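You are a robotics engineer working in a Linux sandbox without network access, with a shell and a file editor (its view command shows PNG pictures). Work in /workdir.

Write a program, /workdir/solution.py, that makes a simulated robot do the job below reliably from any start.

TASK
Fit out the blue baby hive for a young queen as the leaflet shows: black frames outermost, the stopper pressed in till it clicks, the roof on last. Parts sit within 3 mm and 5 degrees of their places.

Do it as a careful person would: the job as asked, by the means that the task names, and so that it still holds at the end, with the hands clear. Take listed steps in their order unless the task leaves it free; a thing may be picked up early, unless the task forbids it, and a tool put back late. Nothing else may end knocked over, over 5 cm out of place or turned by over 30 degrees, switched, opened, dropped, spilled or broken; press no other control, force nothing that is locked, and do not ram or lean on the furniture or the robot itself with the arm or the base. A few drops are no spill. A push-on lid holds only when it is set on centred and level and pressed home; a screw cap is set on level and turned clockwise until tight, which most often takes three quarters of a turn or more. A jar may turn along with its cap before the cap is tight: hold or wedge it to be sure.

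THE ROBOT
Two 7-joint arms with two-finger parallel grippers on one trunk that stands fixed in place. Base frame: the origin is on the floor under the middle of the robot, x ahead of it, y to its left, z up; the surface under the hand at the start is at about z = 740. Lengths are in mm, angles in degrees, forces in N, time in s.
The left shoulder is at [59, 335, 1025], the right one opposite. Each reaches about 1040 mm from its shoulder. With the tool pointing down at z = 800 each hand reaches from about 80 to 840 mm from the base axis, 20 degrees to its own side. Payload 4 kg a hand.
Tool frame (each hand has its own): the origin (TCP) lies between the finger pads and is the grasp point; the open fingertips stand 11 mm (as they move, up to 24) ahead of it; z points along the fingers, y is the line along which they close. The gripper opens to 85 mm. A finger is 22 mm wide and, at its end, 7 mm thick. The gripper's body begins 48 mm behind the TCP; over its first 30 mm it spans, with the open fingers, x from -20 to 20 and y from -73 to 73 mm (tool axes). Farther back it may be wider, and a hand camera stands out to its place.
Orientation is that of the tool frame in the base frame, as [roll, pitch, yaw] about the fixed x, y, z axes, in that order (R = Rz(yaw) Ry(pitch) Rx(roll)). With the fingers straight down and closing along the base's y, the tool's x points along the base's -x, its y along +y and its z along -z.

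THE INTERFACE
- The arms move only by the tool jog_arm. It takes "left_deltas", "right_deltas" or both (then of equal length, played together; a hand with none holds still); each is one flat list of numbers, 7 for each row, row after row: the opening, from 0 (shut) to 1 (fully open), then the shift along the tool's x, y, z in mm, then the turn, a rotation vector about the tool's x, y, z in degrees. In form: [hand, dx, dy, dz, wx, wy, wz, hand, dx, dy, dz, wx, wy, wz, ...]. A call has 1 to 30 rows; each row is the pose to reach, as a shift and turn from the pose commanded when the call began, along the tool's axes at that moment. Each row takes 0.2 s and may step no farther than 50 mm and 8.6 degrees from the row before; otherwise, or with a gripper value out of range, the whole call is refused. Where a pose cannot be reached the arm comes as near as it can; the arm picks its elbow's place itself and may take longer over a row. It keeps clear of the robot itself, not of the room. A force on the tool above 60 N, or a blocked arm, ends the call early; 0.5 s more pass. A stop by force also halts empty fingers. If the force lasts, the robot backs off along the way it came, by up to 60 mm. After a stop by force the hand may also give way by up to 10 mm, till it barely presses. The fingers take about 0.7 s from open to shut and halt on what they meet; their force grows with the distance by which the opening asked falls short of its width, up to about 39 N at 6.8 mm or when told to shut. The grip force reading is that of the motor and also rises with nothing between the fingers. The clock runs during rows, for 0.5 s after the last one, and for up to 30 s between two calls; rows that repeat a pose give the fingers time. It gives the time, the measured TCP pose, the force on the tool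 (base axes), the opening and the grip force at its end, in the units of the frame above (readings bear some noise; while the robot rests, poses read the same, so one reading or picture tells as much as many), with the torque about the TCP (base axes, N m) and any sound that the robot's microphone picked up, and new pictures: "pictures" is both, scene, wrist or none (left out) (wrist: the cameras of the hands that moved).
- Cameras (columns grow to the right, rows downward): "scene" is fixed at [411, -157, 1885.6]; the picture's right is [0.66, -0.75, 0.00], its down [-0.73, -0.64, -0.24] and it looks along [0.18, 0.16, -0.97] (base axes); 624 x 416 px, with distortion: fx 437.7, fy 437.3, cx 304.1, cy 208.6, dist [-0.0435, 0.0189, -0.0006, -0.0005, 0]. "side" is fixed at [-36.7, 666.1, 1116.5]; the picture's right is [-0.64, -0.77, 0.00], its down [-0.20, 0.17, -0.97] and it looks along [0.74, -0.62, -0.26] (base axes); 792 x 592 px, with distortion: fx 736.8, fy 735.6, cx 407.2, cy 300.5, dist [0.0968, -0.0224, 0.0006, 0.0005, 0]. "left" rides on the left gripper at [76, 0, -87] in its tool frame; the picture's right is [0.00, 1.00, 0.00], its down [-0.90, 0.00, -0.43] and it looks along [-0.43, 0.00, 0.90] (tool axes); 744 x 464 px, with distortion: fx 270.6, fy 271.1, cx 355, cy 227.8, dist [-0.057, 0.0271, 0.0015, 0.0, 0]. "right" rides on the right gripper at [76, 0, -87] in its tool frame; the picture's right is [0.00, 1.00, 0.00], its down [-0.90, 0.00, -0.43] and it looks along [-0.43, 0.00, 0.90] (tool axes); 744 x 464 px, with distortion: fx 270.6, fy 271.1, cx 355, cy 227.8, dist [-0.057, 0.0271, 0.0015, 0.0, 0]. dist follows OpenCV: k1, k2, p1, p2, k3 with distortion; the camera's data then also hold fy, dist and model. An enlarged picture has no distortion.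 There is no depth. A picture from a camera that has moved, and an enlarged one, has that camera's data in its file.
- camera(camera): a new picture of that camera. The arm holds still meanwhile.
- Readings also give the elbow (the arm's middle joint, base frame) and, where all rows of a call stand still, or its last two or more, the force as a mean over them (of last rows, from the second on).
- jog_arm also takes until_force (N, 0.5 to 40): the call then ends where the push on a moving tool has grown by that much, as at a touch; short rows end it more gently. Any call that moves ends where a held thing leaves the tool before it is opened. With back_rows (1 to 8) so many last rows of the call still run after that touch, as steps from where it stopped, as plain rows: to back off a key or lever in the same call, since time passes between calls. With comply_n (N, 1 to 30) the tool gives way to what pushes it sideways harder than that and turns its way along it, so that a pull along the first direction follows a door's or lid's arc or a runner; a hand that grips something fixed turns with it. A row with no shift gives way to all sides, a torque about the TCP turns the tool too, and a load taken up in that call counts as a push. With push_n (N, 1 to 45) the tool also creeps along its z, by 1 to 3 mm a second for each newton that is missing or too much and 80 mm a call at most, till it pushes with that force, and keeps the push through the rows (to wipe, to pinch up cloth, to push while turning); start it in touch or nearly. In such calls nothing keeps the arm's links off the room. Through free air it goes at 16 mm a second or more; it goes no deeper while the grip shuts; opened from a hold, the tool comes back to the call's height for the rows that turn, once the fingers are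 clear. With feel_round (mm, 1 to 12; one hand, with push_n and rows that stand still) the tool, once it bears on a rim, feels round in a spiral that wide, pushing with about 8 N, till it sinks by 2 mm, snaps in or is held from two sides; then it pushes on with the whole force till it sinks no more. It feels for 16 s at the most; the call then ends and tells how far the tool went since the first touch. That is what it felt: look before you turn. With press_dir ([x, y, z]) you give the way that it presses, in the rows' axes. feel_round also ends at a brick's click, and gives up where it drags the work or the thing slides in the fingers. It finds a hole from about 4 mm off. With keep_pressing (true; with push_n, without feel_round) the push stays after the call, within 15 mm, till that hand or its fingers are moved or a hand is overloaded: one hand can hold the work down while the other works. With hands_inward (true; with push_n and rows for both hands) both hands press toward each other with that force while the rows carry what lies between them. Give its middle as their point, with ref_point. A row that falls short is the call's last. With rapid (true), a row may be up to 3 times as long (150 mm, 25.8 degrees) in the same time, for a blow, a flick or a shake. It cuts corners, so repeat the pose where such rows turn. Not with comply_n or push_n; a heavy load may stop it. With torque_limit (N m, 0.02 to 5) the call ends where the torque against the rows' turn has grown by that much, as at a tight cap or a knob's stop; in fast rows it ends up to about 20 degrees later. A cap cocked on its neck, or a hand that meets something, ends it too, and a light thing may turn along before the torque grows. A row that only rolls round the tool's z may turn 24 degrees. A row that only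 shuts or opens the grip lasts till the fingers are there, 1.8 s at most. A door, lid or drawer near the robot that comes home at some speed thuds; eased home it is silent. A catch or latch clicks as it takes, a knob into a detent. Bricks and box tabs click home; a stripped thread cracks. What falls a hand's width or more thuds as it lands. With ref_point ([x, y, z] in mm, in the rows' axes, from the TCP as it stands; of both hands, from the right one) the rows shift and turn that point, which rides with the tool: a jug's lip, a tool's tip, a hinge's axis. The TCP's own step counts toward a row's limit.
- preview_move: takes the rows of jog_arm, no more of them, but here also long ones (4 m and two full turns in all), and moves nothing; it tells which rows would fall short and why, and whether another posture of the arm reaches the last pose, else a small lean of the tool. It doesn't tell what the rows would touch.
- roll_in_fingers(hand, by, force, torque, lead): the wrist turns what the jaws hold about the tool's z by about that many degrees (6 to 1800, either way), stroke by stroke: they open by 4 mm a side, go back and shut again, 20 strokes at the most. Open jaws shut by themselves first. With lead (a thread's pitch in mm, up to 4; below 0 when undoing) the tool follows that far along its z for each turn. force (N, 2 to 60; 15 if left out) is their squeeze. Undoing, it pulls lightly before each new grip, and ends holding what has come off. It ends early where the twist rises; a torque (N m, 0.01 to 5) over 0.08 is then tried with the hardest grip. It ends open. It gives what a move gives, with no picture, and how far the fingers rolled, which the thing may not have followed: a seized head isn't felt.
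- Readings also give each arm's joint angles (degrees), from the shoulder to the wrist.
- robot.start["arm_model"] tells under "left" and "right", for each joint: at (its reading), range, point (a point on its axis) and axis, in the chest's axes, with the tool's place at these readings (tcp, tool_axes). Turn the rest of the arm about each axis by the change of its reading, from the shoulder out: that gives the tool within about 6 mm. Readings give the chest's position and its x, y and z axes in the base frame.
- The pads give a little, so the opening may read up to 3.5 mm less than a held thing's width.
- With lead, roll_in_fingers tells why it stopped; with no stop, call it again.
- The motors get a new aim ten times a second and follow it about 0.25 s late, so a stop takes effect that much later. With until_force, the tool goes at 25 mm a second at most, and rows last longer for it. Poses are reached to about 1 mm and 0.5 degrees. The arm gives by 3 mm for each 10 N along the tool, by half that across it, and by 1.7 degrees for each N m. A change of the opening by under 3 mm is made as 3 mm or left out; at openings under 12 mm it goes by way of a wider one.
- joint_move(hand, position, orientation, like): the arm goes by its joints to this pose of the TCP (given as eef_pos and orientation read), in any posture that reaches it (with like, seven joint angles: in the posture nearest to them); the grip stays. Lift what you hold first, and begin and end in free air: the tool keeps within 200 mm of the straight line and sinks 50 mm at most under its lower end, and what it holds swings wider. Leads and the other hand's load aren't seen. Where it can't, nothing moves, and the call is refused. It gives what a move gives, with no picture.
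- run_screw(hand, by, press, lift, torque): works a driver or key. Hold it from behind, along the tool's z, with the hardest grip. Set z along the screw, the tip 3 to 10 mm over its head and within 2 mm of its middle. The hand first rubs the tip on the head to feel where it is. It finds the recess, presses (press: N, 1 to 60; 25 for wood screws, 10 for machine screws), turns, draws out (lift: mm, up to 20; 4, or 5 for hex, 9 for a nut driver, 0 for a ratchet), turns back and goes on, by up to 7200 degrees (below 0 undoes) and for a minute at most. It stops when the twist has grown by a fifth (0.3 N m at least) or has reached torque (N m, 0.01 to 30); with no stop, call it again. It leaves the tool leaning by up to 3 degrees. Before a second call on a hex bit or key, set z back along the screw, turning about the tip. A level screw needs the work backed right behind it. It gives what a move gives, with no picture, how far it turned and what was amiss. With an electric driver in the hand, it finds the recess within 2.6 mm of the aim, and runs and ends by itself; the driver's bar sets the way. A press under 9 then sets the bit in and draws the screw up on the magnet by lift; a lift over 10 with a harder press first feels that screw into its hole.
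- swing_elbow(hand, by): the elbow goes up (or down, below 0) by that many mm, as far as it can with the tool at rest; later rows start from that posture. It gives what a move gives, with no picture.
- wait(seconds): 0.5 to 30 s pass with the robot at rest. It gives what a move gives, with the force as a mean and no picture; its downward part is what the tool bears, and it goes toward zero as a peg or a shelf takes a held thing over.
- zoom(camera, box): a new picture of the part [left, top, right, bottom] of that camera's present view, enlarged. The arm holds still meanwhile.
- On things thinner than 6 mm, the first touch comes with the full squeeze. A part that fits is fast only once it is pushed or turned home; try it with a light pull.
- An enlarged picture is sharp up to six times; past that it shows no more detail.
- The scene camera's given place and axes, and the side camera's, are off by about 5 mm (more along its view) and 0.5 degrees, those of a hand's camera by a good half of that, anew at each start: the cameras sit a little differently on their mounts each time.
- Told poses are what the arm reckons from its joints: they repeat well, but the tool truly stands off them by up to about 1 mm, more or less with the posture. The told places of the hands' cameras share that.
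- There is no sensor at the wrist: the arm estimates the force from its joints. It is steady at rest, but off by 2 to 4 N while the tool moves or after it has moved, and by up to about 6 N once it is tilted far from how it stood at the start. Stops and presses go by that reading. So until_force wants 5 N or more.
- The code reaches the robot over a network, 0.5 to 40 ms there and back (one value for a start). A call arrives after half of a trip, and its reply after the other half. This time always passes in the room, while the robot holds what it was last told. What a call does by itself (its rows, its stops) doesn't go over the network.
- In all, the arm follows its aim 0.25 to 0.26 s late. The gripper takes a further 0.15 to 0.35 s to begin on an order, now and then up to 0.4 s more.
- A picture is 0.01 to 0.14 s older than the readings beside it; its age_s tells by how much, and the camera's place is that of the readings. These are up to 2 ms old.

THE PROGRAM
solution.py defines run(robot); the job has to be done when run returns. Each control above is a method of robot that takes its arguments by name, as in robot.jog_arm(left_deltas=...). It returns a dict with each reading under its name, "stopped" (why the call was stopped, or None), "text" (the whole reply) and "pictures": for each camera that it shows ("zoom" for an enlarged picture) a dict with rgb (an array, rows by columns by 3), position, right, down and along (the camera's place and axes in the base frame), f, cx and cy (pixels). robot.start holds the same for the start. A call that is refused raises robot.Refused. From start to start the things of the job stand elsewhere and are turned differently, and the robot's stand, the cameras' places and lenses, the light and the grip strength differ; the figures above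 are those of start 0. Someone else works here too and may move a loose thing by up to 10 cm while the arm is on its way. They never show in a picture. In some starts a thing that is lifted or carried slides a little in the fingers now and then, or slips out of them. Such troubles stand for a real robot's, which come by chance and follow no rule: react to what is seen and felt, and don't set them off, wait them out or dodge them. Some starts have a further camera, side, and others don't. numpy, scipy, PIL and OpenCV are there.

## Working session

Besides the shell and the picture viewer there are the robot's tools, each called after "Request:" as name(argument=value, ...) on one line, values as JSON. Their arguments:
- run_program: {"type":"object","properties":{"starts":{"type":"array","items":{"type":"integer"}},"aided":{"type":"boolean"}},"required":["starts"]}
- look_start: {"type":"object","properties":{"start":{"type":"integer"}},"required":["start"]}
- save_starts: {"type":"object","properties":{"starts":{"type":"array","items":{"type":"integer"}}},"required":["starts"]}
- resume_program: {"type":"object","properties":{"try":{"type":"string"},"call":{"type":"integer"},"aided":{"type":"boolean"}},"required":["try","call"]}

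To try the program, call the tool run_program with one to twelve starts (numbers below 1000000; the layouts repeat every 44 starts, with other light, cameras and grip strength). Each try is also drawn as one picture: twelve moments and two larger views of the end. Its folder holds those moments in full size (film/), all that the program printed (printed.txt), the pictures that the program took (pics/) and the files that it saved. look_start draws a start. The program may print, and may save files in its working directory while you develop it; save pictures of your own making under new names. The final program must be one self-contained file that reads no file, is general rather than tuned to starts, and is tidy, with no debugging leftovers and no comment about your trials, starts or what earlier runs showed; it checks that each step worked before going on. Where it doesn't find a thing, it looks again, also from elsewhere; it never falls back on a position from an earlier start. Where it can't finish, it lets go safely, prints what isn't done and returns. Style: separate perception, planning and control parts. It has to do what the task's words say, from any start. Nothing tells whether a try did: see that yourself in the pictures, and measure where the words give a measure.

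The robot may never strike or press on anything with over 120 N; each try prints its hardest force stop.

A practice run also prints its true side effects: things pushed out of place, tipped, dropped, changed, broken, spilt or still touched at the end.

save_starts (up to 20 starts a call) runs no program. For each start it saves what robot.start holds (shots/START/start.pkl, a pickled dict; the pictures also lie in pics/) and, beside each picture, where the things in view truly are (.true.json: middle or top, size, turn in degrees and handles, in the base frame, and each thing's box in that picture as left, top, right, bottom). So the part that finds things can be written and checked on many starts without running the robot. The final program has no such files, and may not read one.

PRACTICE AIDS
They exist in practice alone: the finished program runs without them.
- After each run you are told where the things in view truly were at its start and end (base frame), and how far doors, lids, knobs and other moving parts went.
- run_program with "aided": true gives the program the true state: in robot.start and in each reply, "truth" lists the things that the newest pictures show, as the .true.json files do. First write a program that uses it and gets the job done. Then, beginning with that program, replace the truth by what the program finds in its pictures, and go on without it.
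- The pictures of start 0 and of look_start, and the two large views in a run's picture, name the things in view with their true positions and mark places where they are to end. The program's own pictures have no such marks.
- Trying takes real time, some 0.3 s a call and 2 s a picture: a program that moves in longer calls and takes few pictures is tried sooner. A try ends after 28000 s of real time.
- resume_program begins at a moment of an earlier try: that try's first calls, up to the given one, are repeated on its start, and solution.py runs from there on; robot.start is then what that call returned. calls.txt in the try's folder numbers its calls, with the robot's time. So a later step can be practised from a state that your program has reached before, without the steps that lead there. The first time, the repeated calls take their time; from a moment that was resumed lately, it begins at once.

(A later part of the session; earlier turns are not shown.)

View /workdir/m.png

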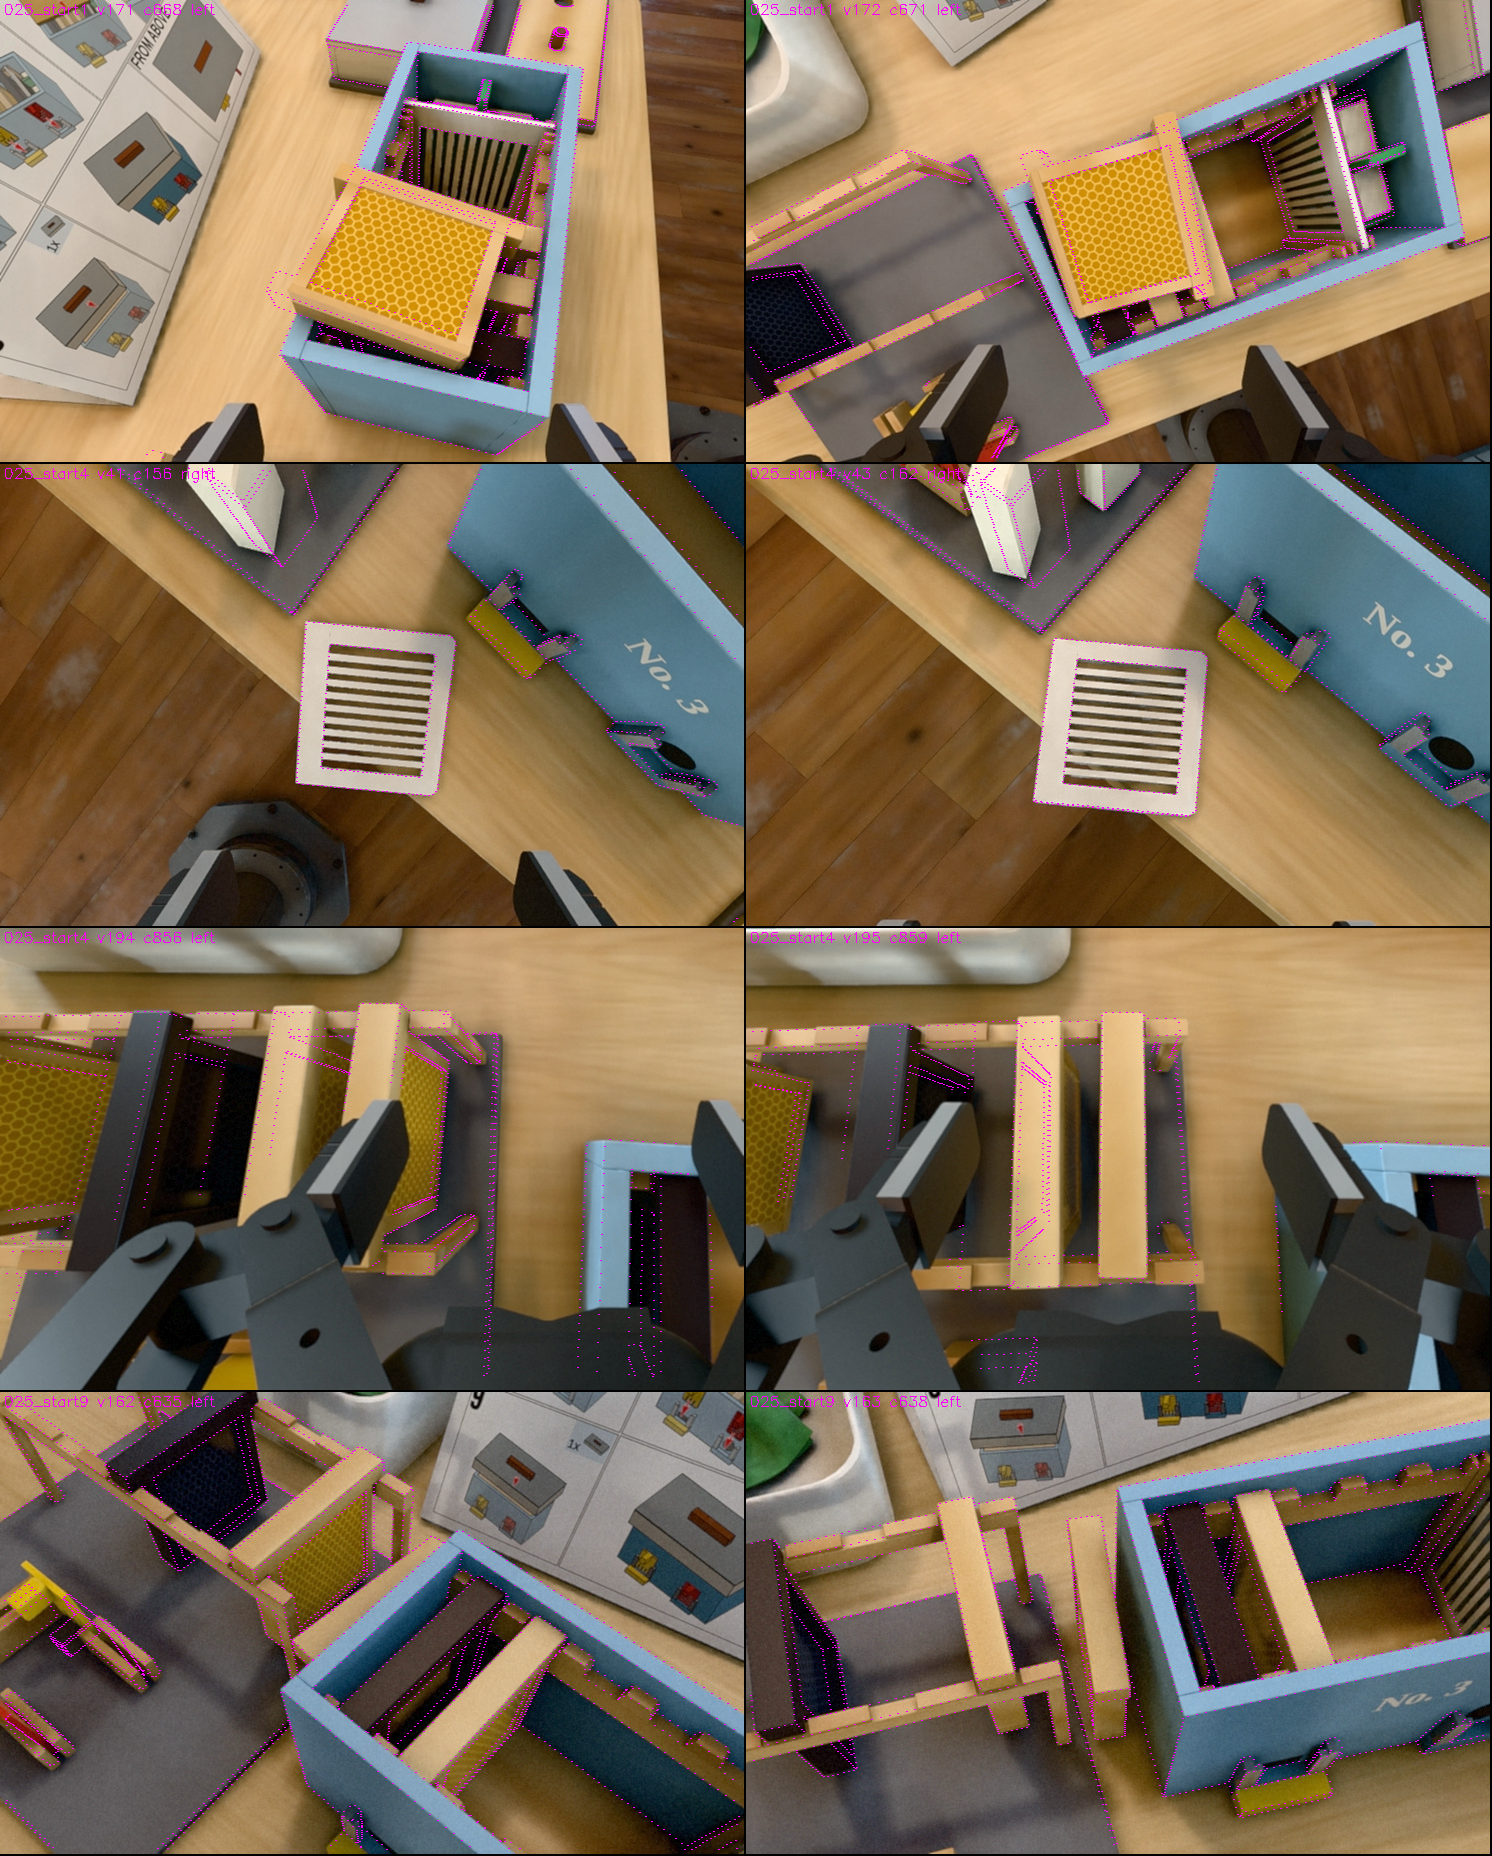

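```bash
cd /workdir; wc -l src/*.py; cat src/i_control.py
```

```text
    86 src/a_geom.py
   142 src/b_shape.py
   223 src/c_kit.py
   394 src/d_vision.py
   193 src/e_hunt.py
   178 src/f_scene.py
   291 src/g_plan.py
   249 src/h_pick.py
   225 src/i_control.py
   585 src/j_job.py
  2566 total


# ======================================================================
# Control
# ======================================================================

MOST_ROWS = 30
SIGHT_TILT = 15.0
LIGHT_GRIP = 1.5


class Trouble(Exception):
    """Something keeps a step from being finished."""


class Slipped(Trouble):
    """A part has left the fingers."""


class HiveMoved(Trouble):
    """The hive is not where it was."""


def eased_path(start, end, step):
    """Poses from start to end, slow at both ends, no more than a step (mm) apart."""
    distance, angle = gap(start, end)
    count = int(np.ceil(1.6 * max(distance / step, angle / min(8.0, step / 4), 0.5)))
    twist = to_twist(inv(start) @ end)
    shares = (1 - np.cos(np.pi * np.arange(1, count + 1) / count)) / 2
    return [start @ from_twist(share * twist) for share in shares] + [end]


class Arm:
    """One arm with its gripper and its camera."""

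    def __init__(self, robot, readings, hand, skyline):
        self.robot, self.readings, self.hand, self.skyline = robot, readings, hand, skyline
        self.side = 1 if hand == "left" else -1
        chest = pose(nearest_rotation(np.transpose(readings["chest axes"])),
                     readings["chest position"])
        self.chain = Chain(readings["arm_model"][hand], chest)
        self.lens = readings["pictures"][hand]
        self.camera = inv(self.pose) @ camera_pose(self.lens)
        self.mount, self.bias = np.eye(4), np.eye(4)
        self.home = shift(520, 340 * self.side, 1040) @ tool_turn(0, 40)
        self.aim = self.pose
        self.opening = FULL_OPENING
        self.load, self.hold, self.grip = None, None, None
        self.heard = ""
        self.partner = None

    def read(self, name):
        return self.readings[f"{self.hand}_{name}"]

    @property
    def pose(self):
        rotation = Rotation.from_euler("xyz", self.read("orientation"), degrees=True)
        return pose(rotation.as_matrix(), self.read("eef_pos"))

    @property
    def width(self):
        return self.read("gripper_width")

    def gripper(self):
        return gripper_at(self.pose, self.width)

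    def grip_force(self):
        """The grip force; a light one as the mean of several readings."""
        forces = [self.read("gripper_force")]
        while len(forces) < 3 and np.mean(forces) < 2 * LIGHT_GRIP:
            self.readings.update(self.robot.wait(seconds=0.5))
            forces.append(self.read("gripper_force"))
        return np.mean(forces)

    def spans(self, width):
        """Whether the jaws stand as they would on something that wide."""
        return max(0.3, width - 4.5) < self.width < width + 2

    def tool_for(self, target):
        """The pose of the tool that brings the load to a target."""
        return target @ inv(self.hold)

    def _note(self, reply):
        self.readings.update(reply)
        self.heard = str(reply.get("heard") or "")
        if self.load is None:
            return
        self.load.pose = self.pose @ self.hold
        pressing = self.read("gripper_force") > 0.6 or self.grip_force() > 0.4
        if not (pressing and self.spans(self.grip.width)):
            part, self.load, self.aim = self.load, None, self.pose
            raise Slipped(f"the {part.name} slipped out of the fingers")

    def _play(self, path, **options):
        """Plays poses as rows; tells whether all of them ran."""
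        for first in range(0, len(path), MOST_ROWS):
            poses, back = path[first:first + MOST_ROWS], inv(self.aim)
            rows = [float(value) for target in poses
                    for value in (self.opening / FULL_OPENING, *to_twist(back @ target))]
            reply = self.robot.jog_arm(**{f"{self.hand}_deltas": rows}, **options)
            self.aim = poses[-1]
            self._note(reply)
            if reply["stopped"]:
                self.aim = self.pose
                return False
        return True

    def move(self, *targets, step=45.0, touch=None):
        """Goes straight to each target, or to a touch of that many newtons; tells if it arrived."""
        path = []
        for target in targets:
            path += eased_path(path[-1] if path else self.aim, target, step)
        ran = self._play(path, **({"until_force": touch} if touch else {}))
        distance, angle = gap(self.pose, targets[-1])
        return ran and distance < 3 and angle < 2

    def press_down(self, force, way=None):
        """Presses straight down, at rest or along a way; tells whether something clicked."""
        path = [self.aim] * 10 if way is None else eased_path(self.aim, shift(*way) @ self.aim, 12)
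        self._play(path, push_n=force, press_dir=(self.aim[:3, :3].T @ -UP).tolist())
        self.aim = self.pose
        return "snap" in self.heard or "click" in self.heard

    def set_opening(self, opening):
        if opening != self.opening:
            self.opening = opening
            self._play([self.aim] * 3)

    def take(self, part, pick):
        """Shuts the fingers on a part and keeps track of it; tells whether they caught it."""
        grip = pick.grip
        for opening in grip.closings:
            self.set_opening(opening)
            if self.spans(grip.width) and self.grip_force() > LIGHT_GRIP:
                part.pose = part.pose @ pick.twin
                self.load, self.grip = part, grip
                self.hold = grip.centred(inv(self.pose) @ part.pose)
                return True
            self.set_opening(grip.release_opening)
        return False

    def let_go(self, opening):
        self.load = None
        self.set_opening(opening)

    def raised(self, tool, spare=0.0):
        """The pose over this one at which gripper and load pass over everything."""
        carried = [gripper_at(tool, self.width)]
        if self.load:
            carried.append(self.load.at(tool @ self.hold))
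        return raised(self.chain, tool, carried, self.skyline() + spare)

    def rise(self):
        """Goes gently up and out of everything."""
        self.move(self.raised(shift(z=40) @ self.aim), step=12)

    def swing(self, target):
        """Goes through free air into a posture with room to work; straight if the joints can't."""
        angles = Rotation.from_matrix(target[:3, :3]).as_euler("xyz", degrees=True)
        for posture in (self.chain.solve(target), np.array(self.read("joint angles"))):
            try:
                reply = self.robot.joint_move(hand=self.hand, position=target[:3, 3].tolist(),
                                              orientation=angles.tolist(), like=posture.tolist())
            except self.robot.Refused:
                continue
            self._note(reply)
            self.aim = target if gap(self.pose, target)[0] < 2 else self.pose
            return
        self.move(target)

    def cramped(self):
        angles, (low, high) = np.array(self.read("joint angles")), self.chain.limits.T
        return np.delete(np.minimum(angles - low, high - angles), 3).min() < 12

    def travel(self, target):
        """Goes up, across and down to a target; tells if it arrived."""
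        step = 30.0 if self.load else 45.0
        start, over = self.raised(self.aim), self.raised(target)
        if gap(start, over)[1] < 75:
            if self.move(start, over, step=step) and not self.cramped():
                return self.move(target, step=step)
            self.aim = self.pose
        spare = 60 + (self.load.shape.radius if self.load else 0)
        self.move(self.raised(self.aim, spare), step=step)
        self.swing(self.raised(target, spare))
        return self.move(target, step=step)

    def viewpoint(self, target, distance, heading, elevation):
        """The tool's pose for a look at a point, past the fingers and within easy reach.

        The camera looks along the heading, about so many degrees off the vertical.
        """
        def looking(angle):
            tool = tool_turn(heading, angle + SIGHT_TILT)
            ray = apply(tool_turn(heading, angle), UP)
            return shift(*(target - distance * ray - apply(tool, self.camera[:3, 3]))) @ tool

        tools = [looking(elevation + change) for change in sorted(range(-30, 41, 5), key=abs)]
        return self.raised(min(tools, key=lambda tool: strain(self.chain, [tool], spare=25)))

    def bearing(self, point):
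        """The heading from the shoulder to a point."""
        x, y, _ = point - self.chain.shoulder
        return np.degrees(np.arctan2(y, x))

    def _frame(self, points):
        """The box in the camera's picture that holds the points."""
        size = np.array(self.lens["rgb"].shape[1::-1])
        if points is None:
            return [0, 0, *size.tolist()]
        local = apply(inv(self.pose @ self.camera), points)
        flat = local[:, :2] / np.maximum(local[:, 2:], 10.0)
        spread = np.minimum((flat ** 2).sum(1, keepdims=True), 3.0)
        first, second = self.lens["dist"][:2] if "dist" in self.lens else (0.0, 0.0)
        pixels = flat * (1 + first * spread + second * spread ** 2) * self.lens["f"]
        pixels = np.clip(pixels + (self.lens["cx"], self.lens["cy"]), 0, size)
        low, high = pixels.min(0), pixels.max(0)
        half = size / 2 * np.clip(((high - low + 24) / size).max(), 0.2, 1.0)
        middle = np.clip((low + high) / 2, half, size - half)
        return np.rint(np.r_[middle - half, middle + half]).astype(int).tolist()

    def look(self, points=None):
        """A view that is enlarged to the points; without points, all that the camera shows."""
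        reply = self.robot.zoom(camera=self.hand, box=self._frame(points))
        return View(reply["pictures"]["zoom"], self.mount, [self.gripper(), self.partner.gripper()])
```

```bash
cd /workdir; cat src/j_job.py
```

```text
# ======================================================================
# The job
# ======================================================================

TOUCH = 6.0
ATTEMPTS = 5
TOLERANCE, NEARLY = (3.0, 5.0), (8.0, 12.0)
DITHER = ((0, 0), (0, 0), (0, -0.7), (0, 0.7), (0.7, 0), (-0.7, 0), (0.8, 0.8), (-0.8, -0.8))
DRAG_FORCE = 8.0
FARTHEST_X = 870.0
PRESSES = (20, 30, 40, 45)
SEARCH_PLACES = ((0, 0, 0), (0, 0, 35), (0, 130, 0), (0, -130, 0), (110, 0, 0), (-110, 0, 0))


def around(point, reach):
    return (point[0] - reach, point[0] + reach), (point[1] - reach, point[1] + reach)


def cube(middle, half):
    return middle + np.array(list(product(both(half), repeat=3)))


class Job:
    def __init__(self, robot):
        readings = dict(robot.start)
        self.robot = robot
        self.left, self.right = (Arm(robot, readings, hand, self.skyline) for hand in ("left", "right"))
        self.left.partner, self.right.partner = self.right, self.left
        self.worker = self.left
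        self.scene = Scene()
        self.steps = leaflet(self.scene)
        self.done = []
        self.hive_origin = None
        self.taken_from = None
        self.strays = set()

    def skyline(self):
        return self.scene.skyline([self.left.load, self.right.load])

    def usual_arm(self, part):
        return self.right if part in self.scene.top_parts else self.left

    def put_to_work(self, chain):
        """Makes the arm with this chain the worker."""
        if self.worker.chain is not chain:
            self.park(self.worker)
            self.worker = self.worker.partner
        return self.worker

    def surroundings(self, part):
        return Surroundings(part, self.scene.others(part), self.scene.table, self.skyline())

    def open_steps(self):
        return [step for step in self.steps if step not in self.done]

    # ---------------------------------------------------------------- finding things

    def park(self, arm):
        if gap(arm.aim, arm.home)[0] > 5:
            arm.travel(arm.home)

    def overview(self, arm, spot, turned_by=0.0):
        """Two views of the table round a spot, from places side by side."""
        spot = np.r_[spot[:2], TABLE_Z + 40]
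        middle = arm.viewpoint(spot, 350, arm.bearing(spot) / 2 + turned_by, 10)
        corners = spot + np.array(list(product(both(170), both(200), (-40, 60))))
        views = []
        for aside in both(70 * arm.side):
            arm.travel(middle @ shift(y=aside))
            views.append(arm.look(corners))
        return views

    def views_round(self, arm, spot, half):
        """Views of a cube round a spot from the left, from above, from the right and from the front."""
        views = []
        for turned_by, elevation in ((-55, 35), (0, 0), (55, 35), (0, 40)):
            distance = (self.skyline() + 130 - spot[2]) / np.cos(np.radians(elevation))
            arm.travel(arm.viewpoint(spot, max(distance, 200), arm.bearing(spot) + turned_by, elevation))
            views.append(arm.look(cube(spot, half)))
        return views

    def find(self, arm, things, spot, spread=STANDING, places=SEARCH_PLACES):
        """Searches for upright things round a spot, then from elsewhere; returns those not found."""
        missing = list(things)
        for x, y, turned_by in places:
            if missing:
                middle = np.add(spot[:2], (x, y))
                views = self.overview(arm, middle, arm.side * turned_by)
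                missing = [thing for thing in missing
                           if not self.scene.search(views, thing, around(middle, 220), spread)]
        return missing

    def find_hive(self, arm, spot, spread=STANDING):
        if self.find(arm, [self.scene.hive], spot, spread):
            raise Trouble("the hive was not found")

    def locate(self, part):
        """Finds a lost part however it lies: round where it was last seen, then farther off."""
        scene = self.scene
        self.strays.add(part)
        for x, y, _ in SEARCH_PLACES if scene.palettes[part.shape] else ():
            last = scene.last_seen[part]
            spot = np.r_[last.middle()[:2] + (x, y), TABLE_Z + 50]
            arm = self.usual_arm(part)
            arm = arm.partner if (spot[1] - scene.hive.middle()[1]) * arm.side < -90 else arm
            self.put_to_work(arm.chain)
            self.park(arm.partner)
            arm.set_opening(FULL_OPENING)
            views = self.views_round(arm, spot, 150)
            for base in (scene.hive, scene.board):
                if base.pose is not None:
                    scene.track(views, base, NUDGED, SHOVED)
            places = [step.target() for step in self.steps if step.part is part and step.base.pose is not None]
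            low, high = np.minimum(spot + [(-200, -200, -50), (200, 200, 150)], (FARTHEST_X, np.inf, np.inf))
            likely = scene.hunt(views, part, low, high, [scene.landing(last), *places])
            if not likely or likely[0][1].edges < 0.4:
                continue
            middle, half = likely[0][0].middle(), part.shape.radius
            views = self.views_round(arm, middle, half)
            likely = scene.hunt(views, part, middle - half, middle + half,
                                [trial.pose for trial, _ in likely[:3]] + places)
            if likely and likely[0][1].proves:
                part.pose = likely[0][0].pose
                return
        raise Trouble(f"the {part.name} was not found")

    def find_table_edge(self, y):
        """Measures the table's front edge beside a place."""
        arm = self.put_to_work((self.left if y > -100 else self.right).chain)
        front = min(thing.box()[:, 0].min() for thing in self.scene.known())
        self.park(arm.partner)
        arm.set_opening(FULL_OPENING)
        for aside in (0, 100, -100):
            spot = front, y + aside
            if self.scene.find_table_edge(self.overview(arm, spot), spot):
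                return
        raise Trouble("the table's edge was not found")

    def calibrate(self, arm):
        """Finds how the hand's camera sits on its mount, from several views of the hive."""
        hive = self.scene.hive
        for _ in range(ATTEMPTS):
            sightings = []
            for heading, elevation, distance in ((-55, 40, 300), (-20, 12, 230), (15, 45, 280), (-10, 25, 340)):
                arm.travel(arm.viewpoint(hive.points((0, 0, 90)), distance, arm.side * heading, elevation))
                view = arm.look(hive.box(8))
                if not self.scene.confirm([view], hive, ROUGHLY):
                    self.find_hive(arm, hive.middle(), ROUGHLY)
                    break
                sightings.append((view.told, inv(view.pose) @ hive.pose))
            else:
                arm.mount = mount_error(sightings, hive)
                return
        raise Trouble("the hive could not be measured")

    def take_stock(self, arm, spot, places=SEARCH_PLACES):
        """Finds all the parts that this hand has yet to fit."""
        scene = self.scene
        loose = [step.part for step in self.open_steps() if self.usual_arm(step.part) is arm]
        parts = [part for part in scene.inner_parts + scene.top_parts if part in loose]
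        things = [scene.board] * (arm is self.left) + parts
        for thing in things:
            scene.lose(thing)
        for thing in self.find(arm, things, spot, places=places):
            if thing in parts:
                self.locate(thing)
        for part in parts:
            if part.symmetry < 360:
                part.face(yaw_of(scene.hive.pose))
        fondants = [fondant for fondant in scene.fondants if fondant in parts]
        nearest_first = sorted((fondant.pose for fondant in fondants), key=lambda found: found[0, 3])
        for fondant, found in zip(fondants, nearest_first):
            fondant.pose = found

    def survey(self):
        hive = self.scene.hive
        for arm in (self.left, self.right):
            arm.set_opening(FULL_OPENING)
            arm.swing(arm.home)
        self.find_hive(self.right, (700, 0), ROUGHLY)
        self.calibrate(self.right)
        self.take_stock(self.right, (680, hive.middle()[1] - 350))
        self.park(self.right)
        self.calibrate(self.left)
        self.take_stock(self.left, (670, hive.middle()[1] + 320))
        self.hive_origin = hive.pose

    def sight(self, arm, thing, tool):
        """Measures a thing from round a grasp; tells whether it is still there."""
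        arm.set_opening(FULL_OPENING)
        if lean_of(thing.pose) > 8 or (thing.pose @ tool)[2, 0] < 0:
            return self.scene.confirm_fallen(self.views_round(arm, thing.middle(), thing.shape.radius), thing)
        views = []
        for aside in (80.0 * arm.side, 0.0):
            arm.travel(arm.raised(shift(z=40) @ thing.pose @ tool) @ shift(y=aside))
            views.append(arm.look(thing.box(20)))
            if not self.scene.confirm(views, thing):
                return False
        return True

    # ---------------------------------------------------------------- keeping the hive within reach

    def find_hive_again(self, arm):
        hive = self.scene.hive
        self.park(arm.partner)
        self.find_hive(arm, hive.middle())
        self.hive_origin = hive.pose

    def slide_hive(self, plan):
        """Slides the open hive by its end walls till it stands about as planned; tells if it moved."""
        scene, hive, start = self.scene, self.scene.hive, self.scene.hive.pose
        ends = {arm: (-121.0 * arm.side, 0, 98) for arm in (self.left, self.right) if not arm.load}
        for _ in range(0 if scene.cover in scene.seats else ATTEMPTS):
            goal = plan()
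            travels = {arm: np.linalg.norm(apply(goal, end) - hive.points(end)) for arm, end in ends.items()}
            arm = max(travels, key=travels.get)
            if travels[arm] < (12 if near_origin(hive, self.hive_origin) else 6):
                break
            self.park(arm.partner)
            grip = easiest_grip(arm.chain, top_grips(ends[arm], 10), [hive.pose, goal], scene.others(hive))
            tool = grip.tool
            if not self.sight(arm, hive, tool):
                self.find_hive_again(arm)
                continue
            arm.set_opening(grip.approach_opening)
            if arm.move(hive.pose @ tool, touch=TOUCH):
                arm.set_opening(0)
                if arm.spans(grip.width):
                    arm.move(goal @ tool, step=8)
                    hive.pose = arm.pose @ inv(tool)
                arm.set_opening(grip.approach_opening)
            arm.rise()
            arm.set_opening(FULL_OPENING)
            if not scene.confirm([arm.look()], hive, SHOVED):
                self.find_hive(arm, hive.middle())
        return gap(start, hive.pose)[0] > 10

    def draw_hive_near(self):
        """Brings the hive to where, close to its origin, all places are within easiest reach."""
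        steps = self.open_steps()
        chains = [self.usual_arm(step.part).chain for step in steps]
        self.slide_hive(lambda: plan_hive_pose(self.scene, steps, chains, self.hive_origin))

    def look_together(self, arm, own, points):
        """Adds the idle hand's view to a hand's own views and measures the hive in them."""
        watcher = arm.partner
        watching = watcher.look(points)
        watching.pose = watcher.bias @ watching.pose
        change = self.scene.register(own, watching)
        if change is None:
            raise HiveMoved("the hive is not where it was")
        watcher.bias, watching.pose = change @ watcher.bias, change @ watching.pose
        return own + [watching]

    def post(self, arm):
        """Brings the idle hand to where it sees the hive from the side."""
        hive, watcher = self.scene.hive, arm.partner
        heading = yaw_of(hive.pose) + 90 - watcher.side * 63
        target = watcher.viewpoint(hive.points((-20 * watcher.side, 0, 120)), 360, heading, 58)
        distance, angle = gap(watcher.aim, target)
        if distance > 25 or angle > 8:
            watcher.set_opening(FULL_OPENING)
            watcher.travel(target)
            arm.travel(arm.viewpoint(hive.points((0, 0, RIM_Z)), 220, yaw_of(hive.pose) + 90, 15))
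            self.look_together(arm, [arm.look(hive.box(10))], hive.box(25))

    def at_hive(self, step, action=None):
        """Posts the idle hand and does an action at the hive; starts anew if the hive has been moved."""
        arm = self.worker
        for _ in range(ATTEMPTS):
            try:
                self.post(arm)
                return action and action(step)
            except HiveMoved:
                arm.rise()
                self.find_hive_again(arm.partner)
                self.draw_hive_near()
        raise Trouble("the hive could not be kept in sight")

    # ---------------------------------------------------------------- picking up

    def pick(self, fetching):
        """Takes up a part with the hand and by the grip that suit the way it lies; tells if it did.

        A part that has fallen into its place stays there if no hand can get at it.
        """
        part = fetching.part
        for _ in range(2 * ATTEMPTS):
            pick = fetching.pick(self.surroundings(part))
            if pick is None:
                if fetching.step.within(NEARLY):
                    return False
                if part in self.strays:
                    self.work_loose(fetching)
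                self.look_again(part)
            elif not self.sight(self.put_to_work(pick.chain), part, pick.tool(np.eye(4))):
                self.look_again(part)
            else:
                fetching.failed.append(pick.tool(part.pose))
                if self.take_up(self.worker, part, pick):
                    return True
        raise Trouble(f"the {part.name} could not be picked up")

    def take_up(self, arm, part, pick):
        """Goes in, grips a part and lifts it a little; draws back and says so if that fails."""
        tool = pick.tool(part.pose)
        arm.set_opening(pick.opening)
        over = arm.raised(pick.entry @ tool)
        if gap(arm.aim, over)[1] > 1 or gap(arm.aim, over)[0] > 45:
            arm.travel(over)
        way_in = [tool] if np.allclose(pick.entry, np.eye(4)) else [pick.entry @ tool, tool]
        if arm.move(*way_in, touch=TOUCH):
            if arm.take(part, pick):
                self.scene.seats.pop(part, None)
                self.taken_from = part.pose
                arm.move(pick.exit @ tool, shift(z=25) @ pick.exit @ tool, step=10)
                return True
            arm.set_opening(pick.opening)
        arm.move(pick.entry @ arm.aim, step=10)
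        arm.rise()
        return False

    def work_loose(self, fetching):
        """Moves a part that no hand can take up: with the hive that it lies in, or by dragging it."""
        part, scene = fetching.part, self.scene
        self.find_table_edge(part.middle()[1])
        if scene.in_hive(part):
            scene.seat(part, scene.hive)
            goal = nearest_hive_pose(scene)
            if near_origin(scene.hive, self.hive_origin) and self.slide_hive(lambda: goal):
                return
        drag = plan_drag(fetching, self.surroundings(part))
        if drag is None:
            raise Trouble(f"the {part.name} lies out of the hands' reach")
        chain, tool, way = drag
        arm, force = self.put_to_work(chain), DRAG_FORCE / (2 if fetching.soft else 1)
        self.park(arm.partner)
        arm.set_opening(0)
        arm.travel(shift(z=6) @ tool)
        arm.press_down(force)
        arm.press_down(force, way)
        arm.rise()
        part.pose = shift(*way) @ part.pose

    def look_again(self, part):
        """Searches for a part that is not where it was: first with those that stood by it, then alone."""
        arm, scene = self.usual_arm(part), self.scene
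        if part in self.strays or part in scene.seats:
            scene.lose(part)
            self.locate(part)
        else:
            self.strays.add(part)
            loose = [step.part.middle() for step in self.open_steps() if self.usual_arm(step.part) is arm]
            self.take_stock(self.put_to_work(arm.chain), np.median(loose, axis=0), SEARCH_PLACES[:2])

    def measure_load(self, arm, views):
        """Fits the part that an arm holds; tells whether the views show it in the fingers."""
        part, grip = arm.load, arm.grip
        part.pose = arm.pose @ grip.centred(arm.hold)
        if not self.scene.track(views, part, grip.play(2, 2), grip.play(6, 8), grip.play(10, 16)):
            return False
        if part.symmetry < 1:
            part.face(yaw_of(arm.pose @ arm.hold))
        arm.hold = inv(arm.pose) @ part.pose
        return True

    def meet(self, pick):
        """Holds the part out to the idle hand, which measures it from two places before its grip."""
        giver, taker, part = self.worker, self.worker.partner, self.worker.load
        tools = {giver: inv(giver.hold), taker: pick.twin @ pick.grip.tool}
        meeting = meeting_pose(tools[self.left], tools[self.right], part.shape.centre,
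                               self.skyline() + max(part.shape.radius, 60) + 90)
        self.park(taker)
        taker.set_opening(FULL_OPENING)
        giver.travel(shift(y=150 * giver.side) @ meeting @ tools[giver])
        taker.travel(shift(y=120 * taker.side, z=50) @ meeting @ tools[taker] @ shift(z=-130))
        giver.move(meeting @ tools[giver], step=30)
        views = [taker.look(part.box(25))]
        taker.move(meeting @ tools[taker] @ shift(z=-90), touch=TOUCH)
        views.append(taker.look(part.box(25)))
        if self.measure_load(giver, views):
            return True
        middle, half = giver.pose[:3, 3], 2 * part.shape.radius
        for trial, proof in self.scene.hunt(views, part, middle - half, middle + half, [part.pose])[:1]:
            if proof.proves:
                giver.hold = inv(giver.pose) @ trial.pose
        return False

    def hand_over(self, fetching):
        """Passes the part to the other hand, which takes it by a better grip."""
        giver, taker, part = self.worker, self.worker.partner, fetching.part
        giver.move(giver.raised(giver.aim), step=15)
        self.measure_load(giver, [giver.look(part.box(25))])
        for _ in range(ATTEMPTS):
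            held = replace(giver.grip, tool=inv(giver.hold))
            pick = next(filter(None, (fetching.next_pass(giver.chain, held, room) for room in HAND_ROOMS)), None)
            if pick is None:
                break
            grip = pick.grip.twinned(pick.twin)
            if self.meet(pick) and hands_fit(replace(giver.grip, tool=inv(giver.hold)), grip, 2):
                taker.set_opening(grip.approach_opening)
                tool = part.pose @ grip.tool
                if taker.move(tool @ shift(z=-40), tool, touch=TOUCH) and taker.take(part, pick):
                    giver.let_go(giver.grip.approach_opening)
                    self.worker = taker
            for arm in (giver, taker) if self.worker is taker else (taker, giver):
                if not arm.load:
                    arm.move(arm.aim @ shift(z=-90), step=15)
                arm.move(shift(y=150 * arm.side) @ arm.aim, step=30)
            if self.worker is taker:
                return self.park(giver)
        raise Trouble(f"the {part.name} could not be passed to the other hand")

    def fetch(self, step):
        """Gets the step's part into a hand, by a grip that can set it in place; tells if it did."""
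        arm = self.usual_arm(step.part)
        fetching = Fetching(step, (arm.chain, arm.partner.chain))
        if not self.pick(fetching):
            return False
        for _ in range(ATTEMPTS):
            if self.worker.grip in step.grips:
                return True
            self.hand_over(fetching)
        raise Trouble(f"the {step.part.name} could not be turned upright")

    # ---------------------------------------------------------------- putting in place

    def sense(self, step):
        """Measures the held part and what takes it, with the cameras of both hands."""
        arm, part, scene = self.worker, step.part, self.scene
        points = np.r_[part.box(10), scene.hive.box()]
        views = self.look_together(arm, [arm.look(points)], points)
        if step.base is not scene.hive:
            scene.track(views, step.base, NUDGED, least=0.7)
        if not self.measure_load(arm, views):
            raise Trouble(f"the {part.name} is not where it was in the fingers")

    def align(self, step, gate):
        arm = self.worker
        for _ in range(4):
            self.sense(step)
            distance, angle = gap(step.part.pose, step.target(gate))
            arm.move(arm.tool_for(step.target(gate)), step=10, touch=TOUCH)
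            if distance < (5 if gate == step.gates[0] else 2) and angle < 2:
                return

    def lower(self, step, drop):
        """Lowers the part to a height over its place, trying again wherever it catches."""
        arm, last_gate = self.worker, step.gates[-1]
        for x, y in DITHER:
            arm.move(arm.tool_for(step.target((x, y, drop or -1.0))), step=10, touch=TOUCH)
            if arm.grip.soft:
                self.sense(step)
            height = (inv(step.target()) @ step.part.pose)[2, 3]
            if height < drop + 2.5:
                return
            back = (*last_gate[:2], min(height + 6, last_gate[2]))
            arm.move(shift(z=4) @ arm.aim, step=10)
            arm.move(arm.tool_for(step.target(back)), step=10, touch=TOUCH)
            self.align(step, back)
        raise Trouble(f"the {step.part.name} does not go into its place")

    def place(self, step):
        """Sets the held part in its place and lets it go as low as the fingers can reach."""
        arm, part, grip, scene = self.worker, step.part, self.worker.grip, self.scene
        arm.travel(arm.tool_for(step.target(step.gates[0])))
        self.align(step, step.gates[0])
        for gate in step.gates[1:]:
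            arm.move(arm.tool_for(step.target(gate)), step=10, touch=TOUCH)
            self.align(step, gate)
        drop = release_height(arm.tool_for(step.target()), (grip.width, grip.release_opening),
                              scene.others(part))
        self.lower(step, drop)
        arm.let_go(grip.release_opening)
        arm.rise()

    def press_home(self, step):
        """Presses on the stopper with the shut fingers, ever harder, till it clicks."""
        arm, part = self.worker, step.part
        pushes = top_grips((0, 0, part.shape.high[2]), 0, (20, 10, 30, 40))
        tool = part.pose @ easiest_grip(arm.chain, pushes, [shift(z=8) @ part.pose], []).tool
        arm.set_opening(0)
        arm.travel(shift(z=8) @ tool)
        arm.move(shift(z=-3) @ tool, step=5, touch=TOUCH)
        clicked = any(arm.press_down(force) for force in PRESSES)
        arm.rise()
        return clicked

    def inspect(self, step):
        """Looks for a part in or just over its place; tells whether it is there."""
        arm, part, scene = self.worker, step.part, self.scene
        placed = part.at(step.target())
        top = placed.points(part.shape.centre * (1, 1, 0) + part.shape.high * UP)
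        middle = arm.viewpoint(top, 200, yaw_of(placed.pose @ step.grips[0].tool), 15)
        arm.set_opening(FULL_OPENING)
        views = []
        for aside in both(40 * arm.side):
            arm.travel(middle @ shift(y=aside))
            views.append(arm.look(np.r_[placed.box(20), scene.hive.box()]))
        part.pose = placed.pose
        views = self.look_together(arm, views, scene.hive.box(25))
        if step.base is not scene.hive:
            scene.track(views, step.base, NUDGED, least=0.6)
        if not scene.settle(views, part, step.target(), np.arange(0, step.gates[-1][2], 6)):
            scene.lose(part)
            return False
        if part.symmetry < 360:
            part.face(yaw_of(step.target()))
        scene.seat(part, step.base)
        return True

    def sits(self, step):
        """Checks that a part is in its place; presses the stopper till it clicks."""
        if not (self.at_hive(step, self.inspect) and step.within(np.add(TOLERANCE, 1))):
            return False
        if step.part is self.scene.stopper:
            if not (self.press_home(step) and self.at_hive(step, self.inspect)):
                return False
        return step.grips[0].soft or step.within(TOLERANCE)

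    def fit_part(self, step):
        part = step.part
        self.worker = self.usual_arm(part)
        self.at_hive(step)
        for _ in range(ATTEMPTS):
            try:
                if part.pose is None:
                    self.locate(part)
                if self.fetch(step):
                    self.at_hive(step, self.place)
                if self.sits(step):
                    self.done.append(step)
                    return
            except Slipped as slip:
                print(slip)
                self.scene.lose(part)
                self.worker.rise()
            except Trouble as trouble:
                if not self.worker.load:
                    raise
                print(trouble)
                self.put_down(self.worker)
                self.scene.lose(part)
        raise Trouble(f"the {part.name} does not sit in its place")

    def put_down(self, arm):
        """Sets what a hand holds down where it was taken from."""
        arm.rise()
        spot = self.taken_from
        if gap(arm.load.pose, spot)[1] > 60:
            spot = pose(arm.load.pose[:3, :3], spot[:3, 3])
        arm.travel(arm.raised(arm.tool_for(spot)))
        arm.move(arm.tool_for(spot), touch=TOUCH)
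        arm.let_go(arm.width + 8)
        arm.rise()

    def withdraw(self):
        """Puts down whatever a hand still holds and takes both hands away."""
        for arm in (self.left, self.right):
            try:
                if arm.load:
                    self.put_down(arm)
                self.park(arm)
            except (Trouble, self.robot.Refused) as trouble:
                print(f"The {arm.hand} hand could not be put away: {trouble}")

    def run(self):
        try:
            self.survey()
            self.draw_hive_near()
            for step in self.open_steps():
                self.fit_part(step)
                if not near_origin(self.scene.hive, self.hive_origin):
                    self.draw_hive_near()
            print("Done: the hive is fitted out.")
        except (Trouble, self.robot.Refused) as trouble:
            names = ", ".join(step.part.name for step in self.open_steps())
            print(f"Not done: {names}. Stopped because {trouble}.")
        self.withdraw()


def run(robot):
    Job(robot).run()
```

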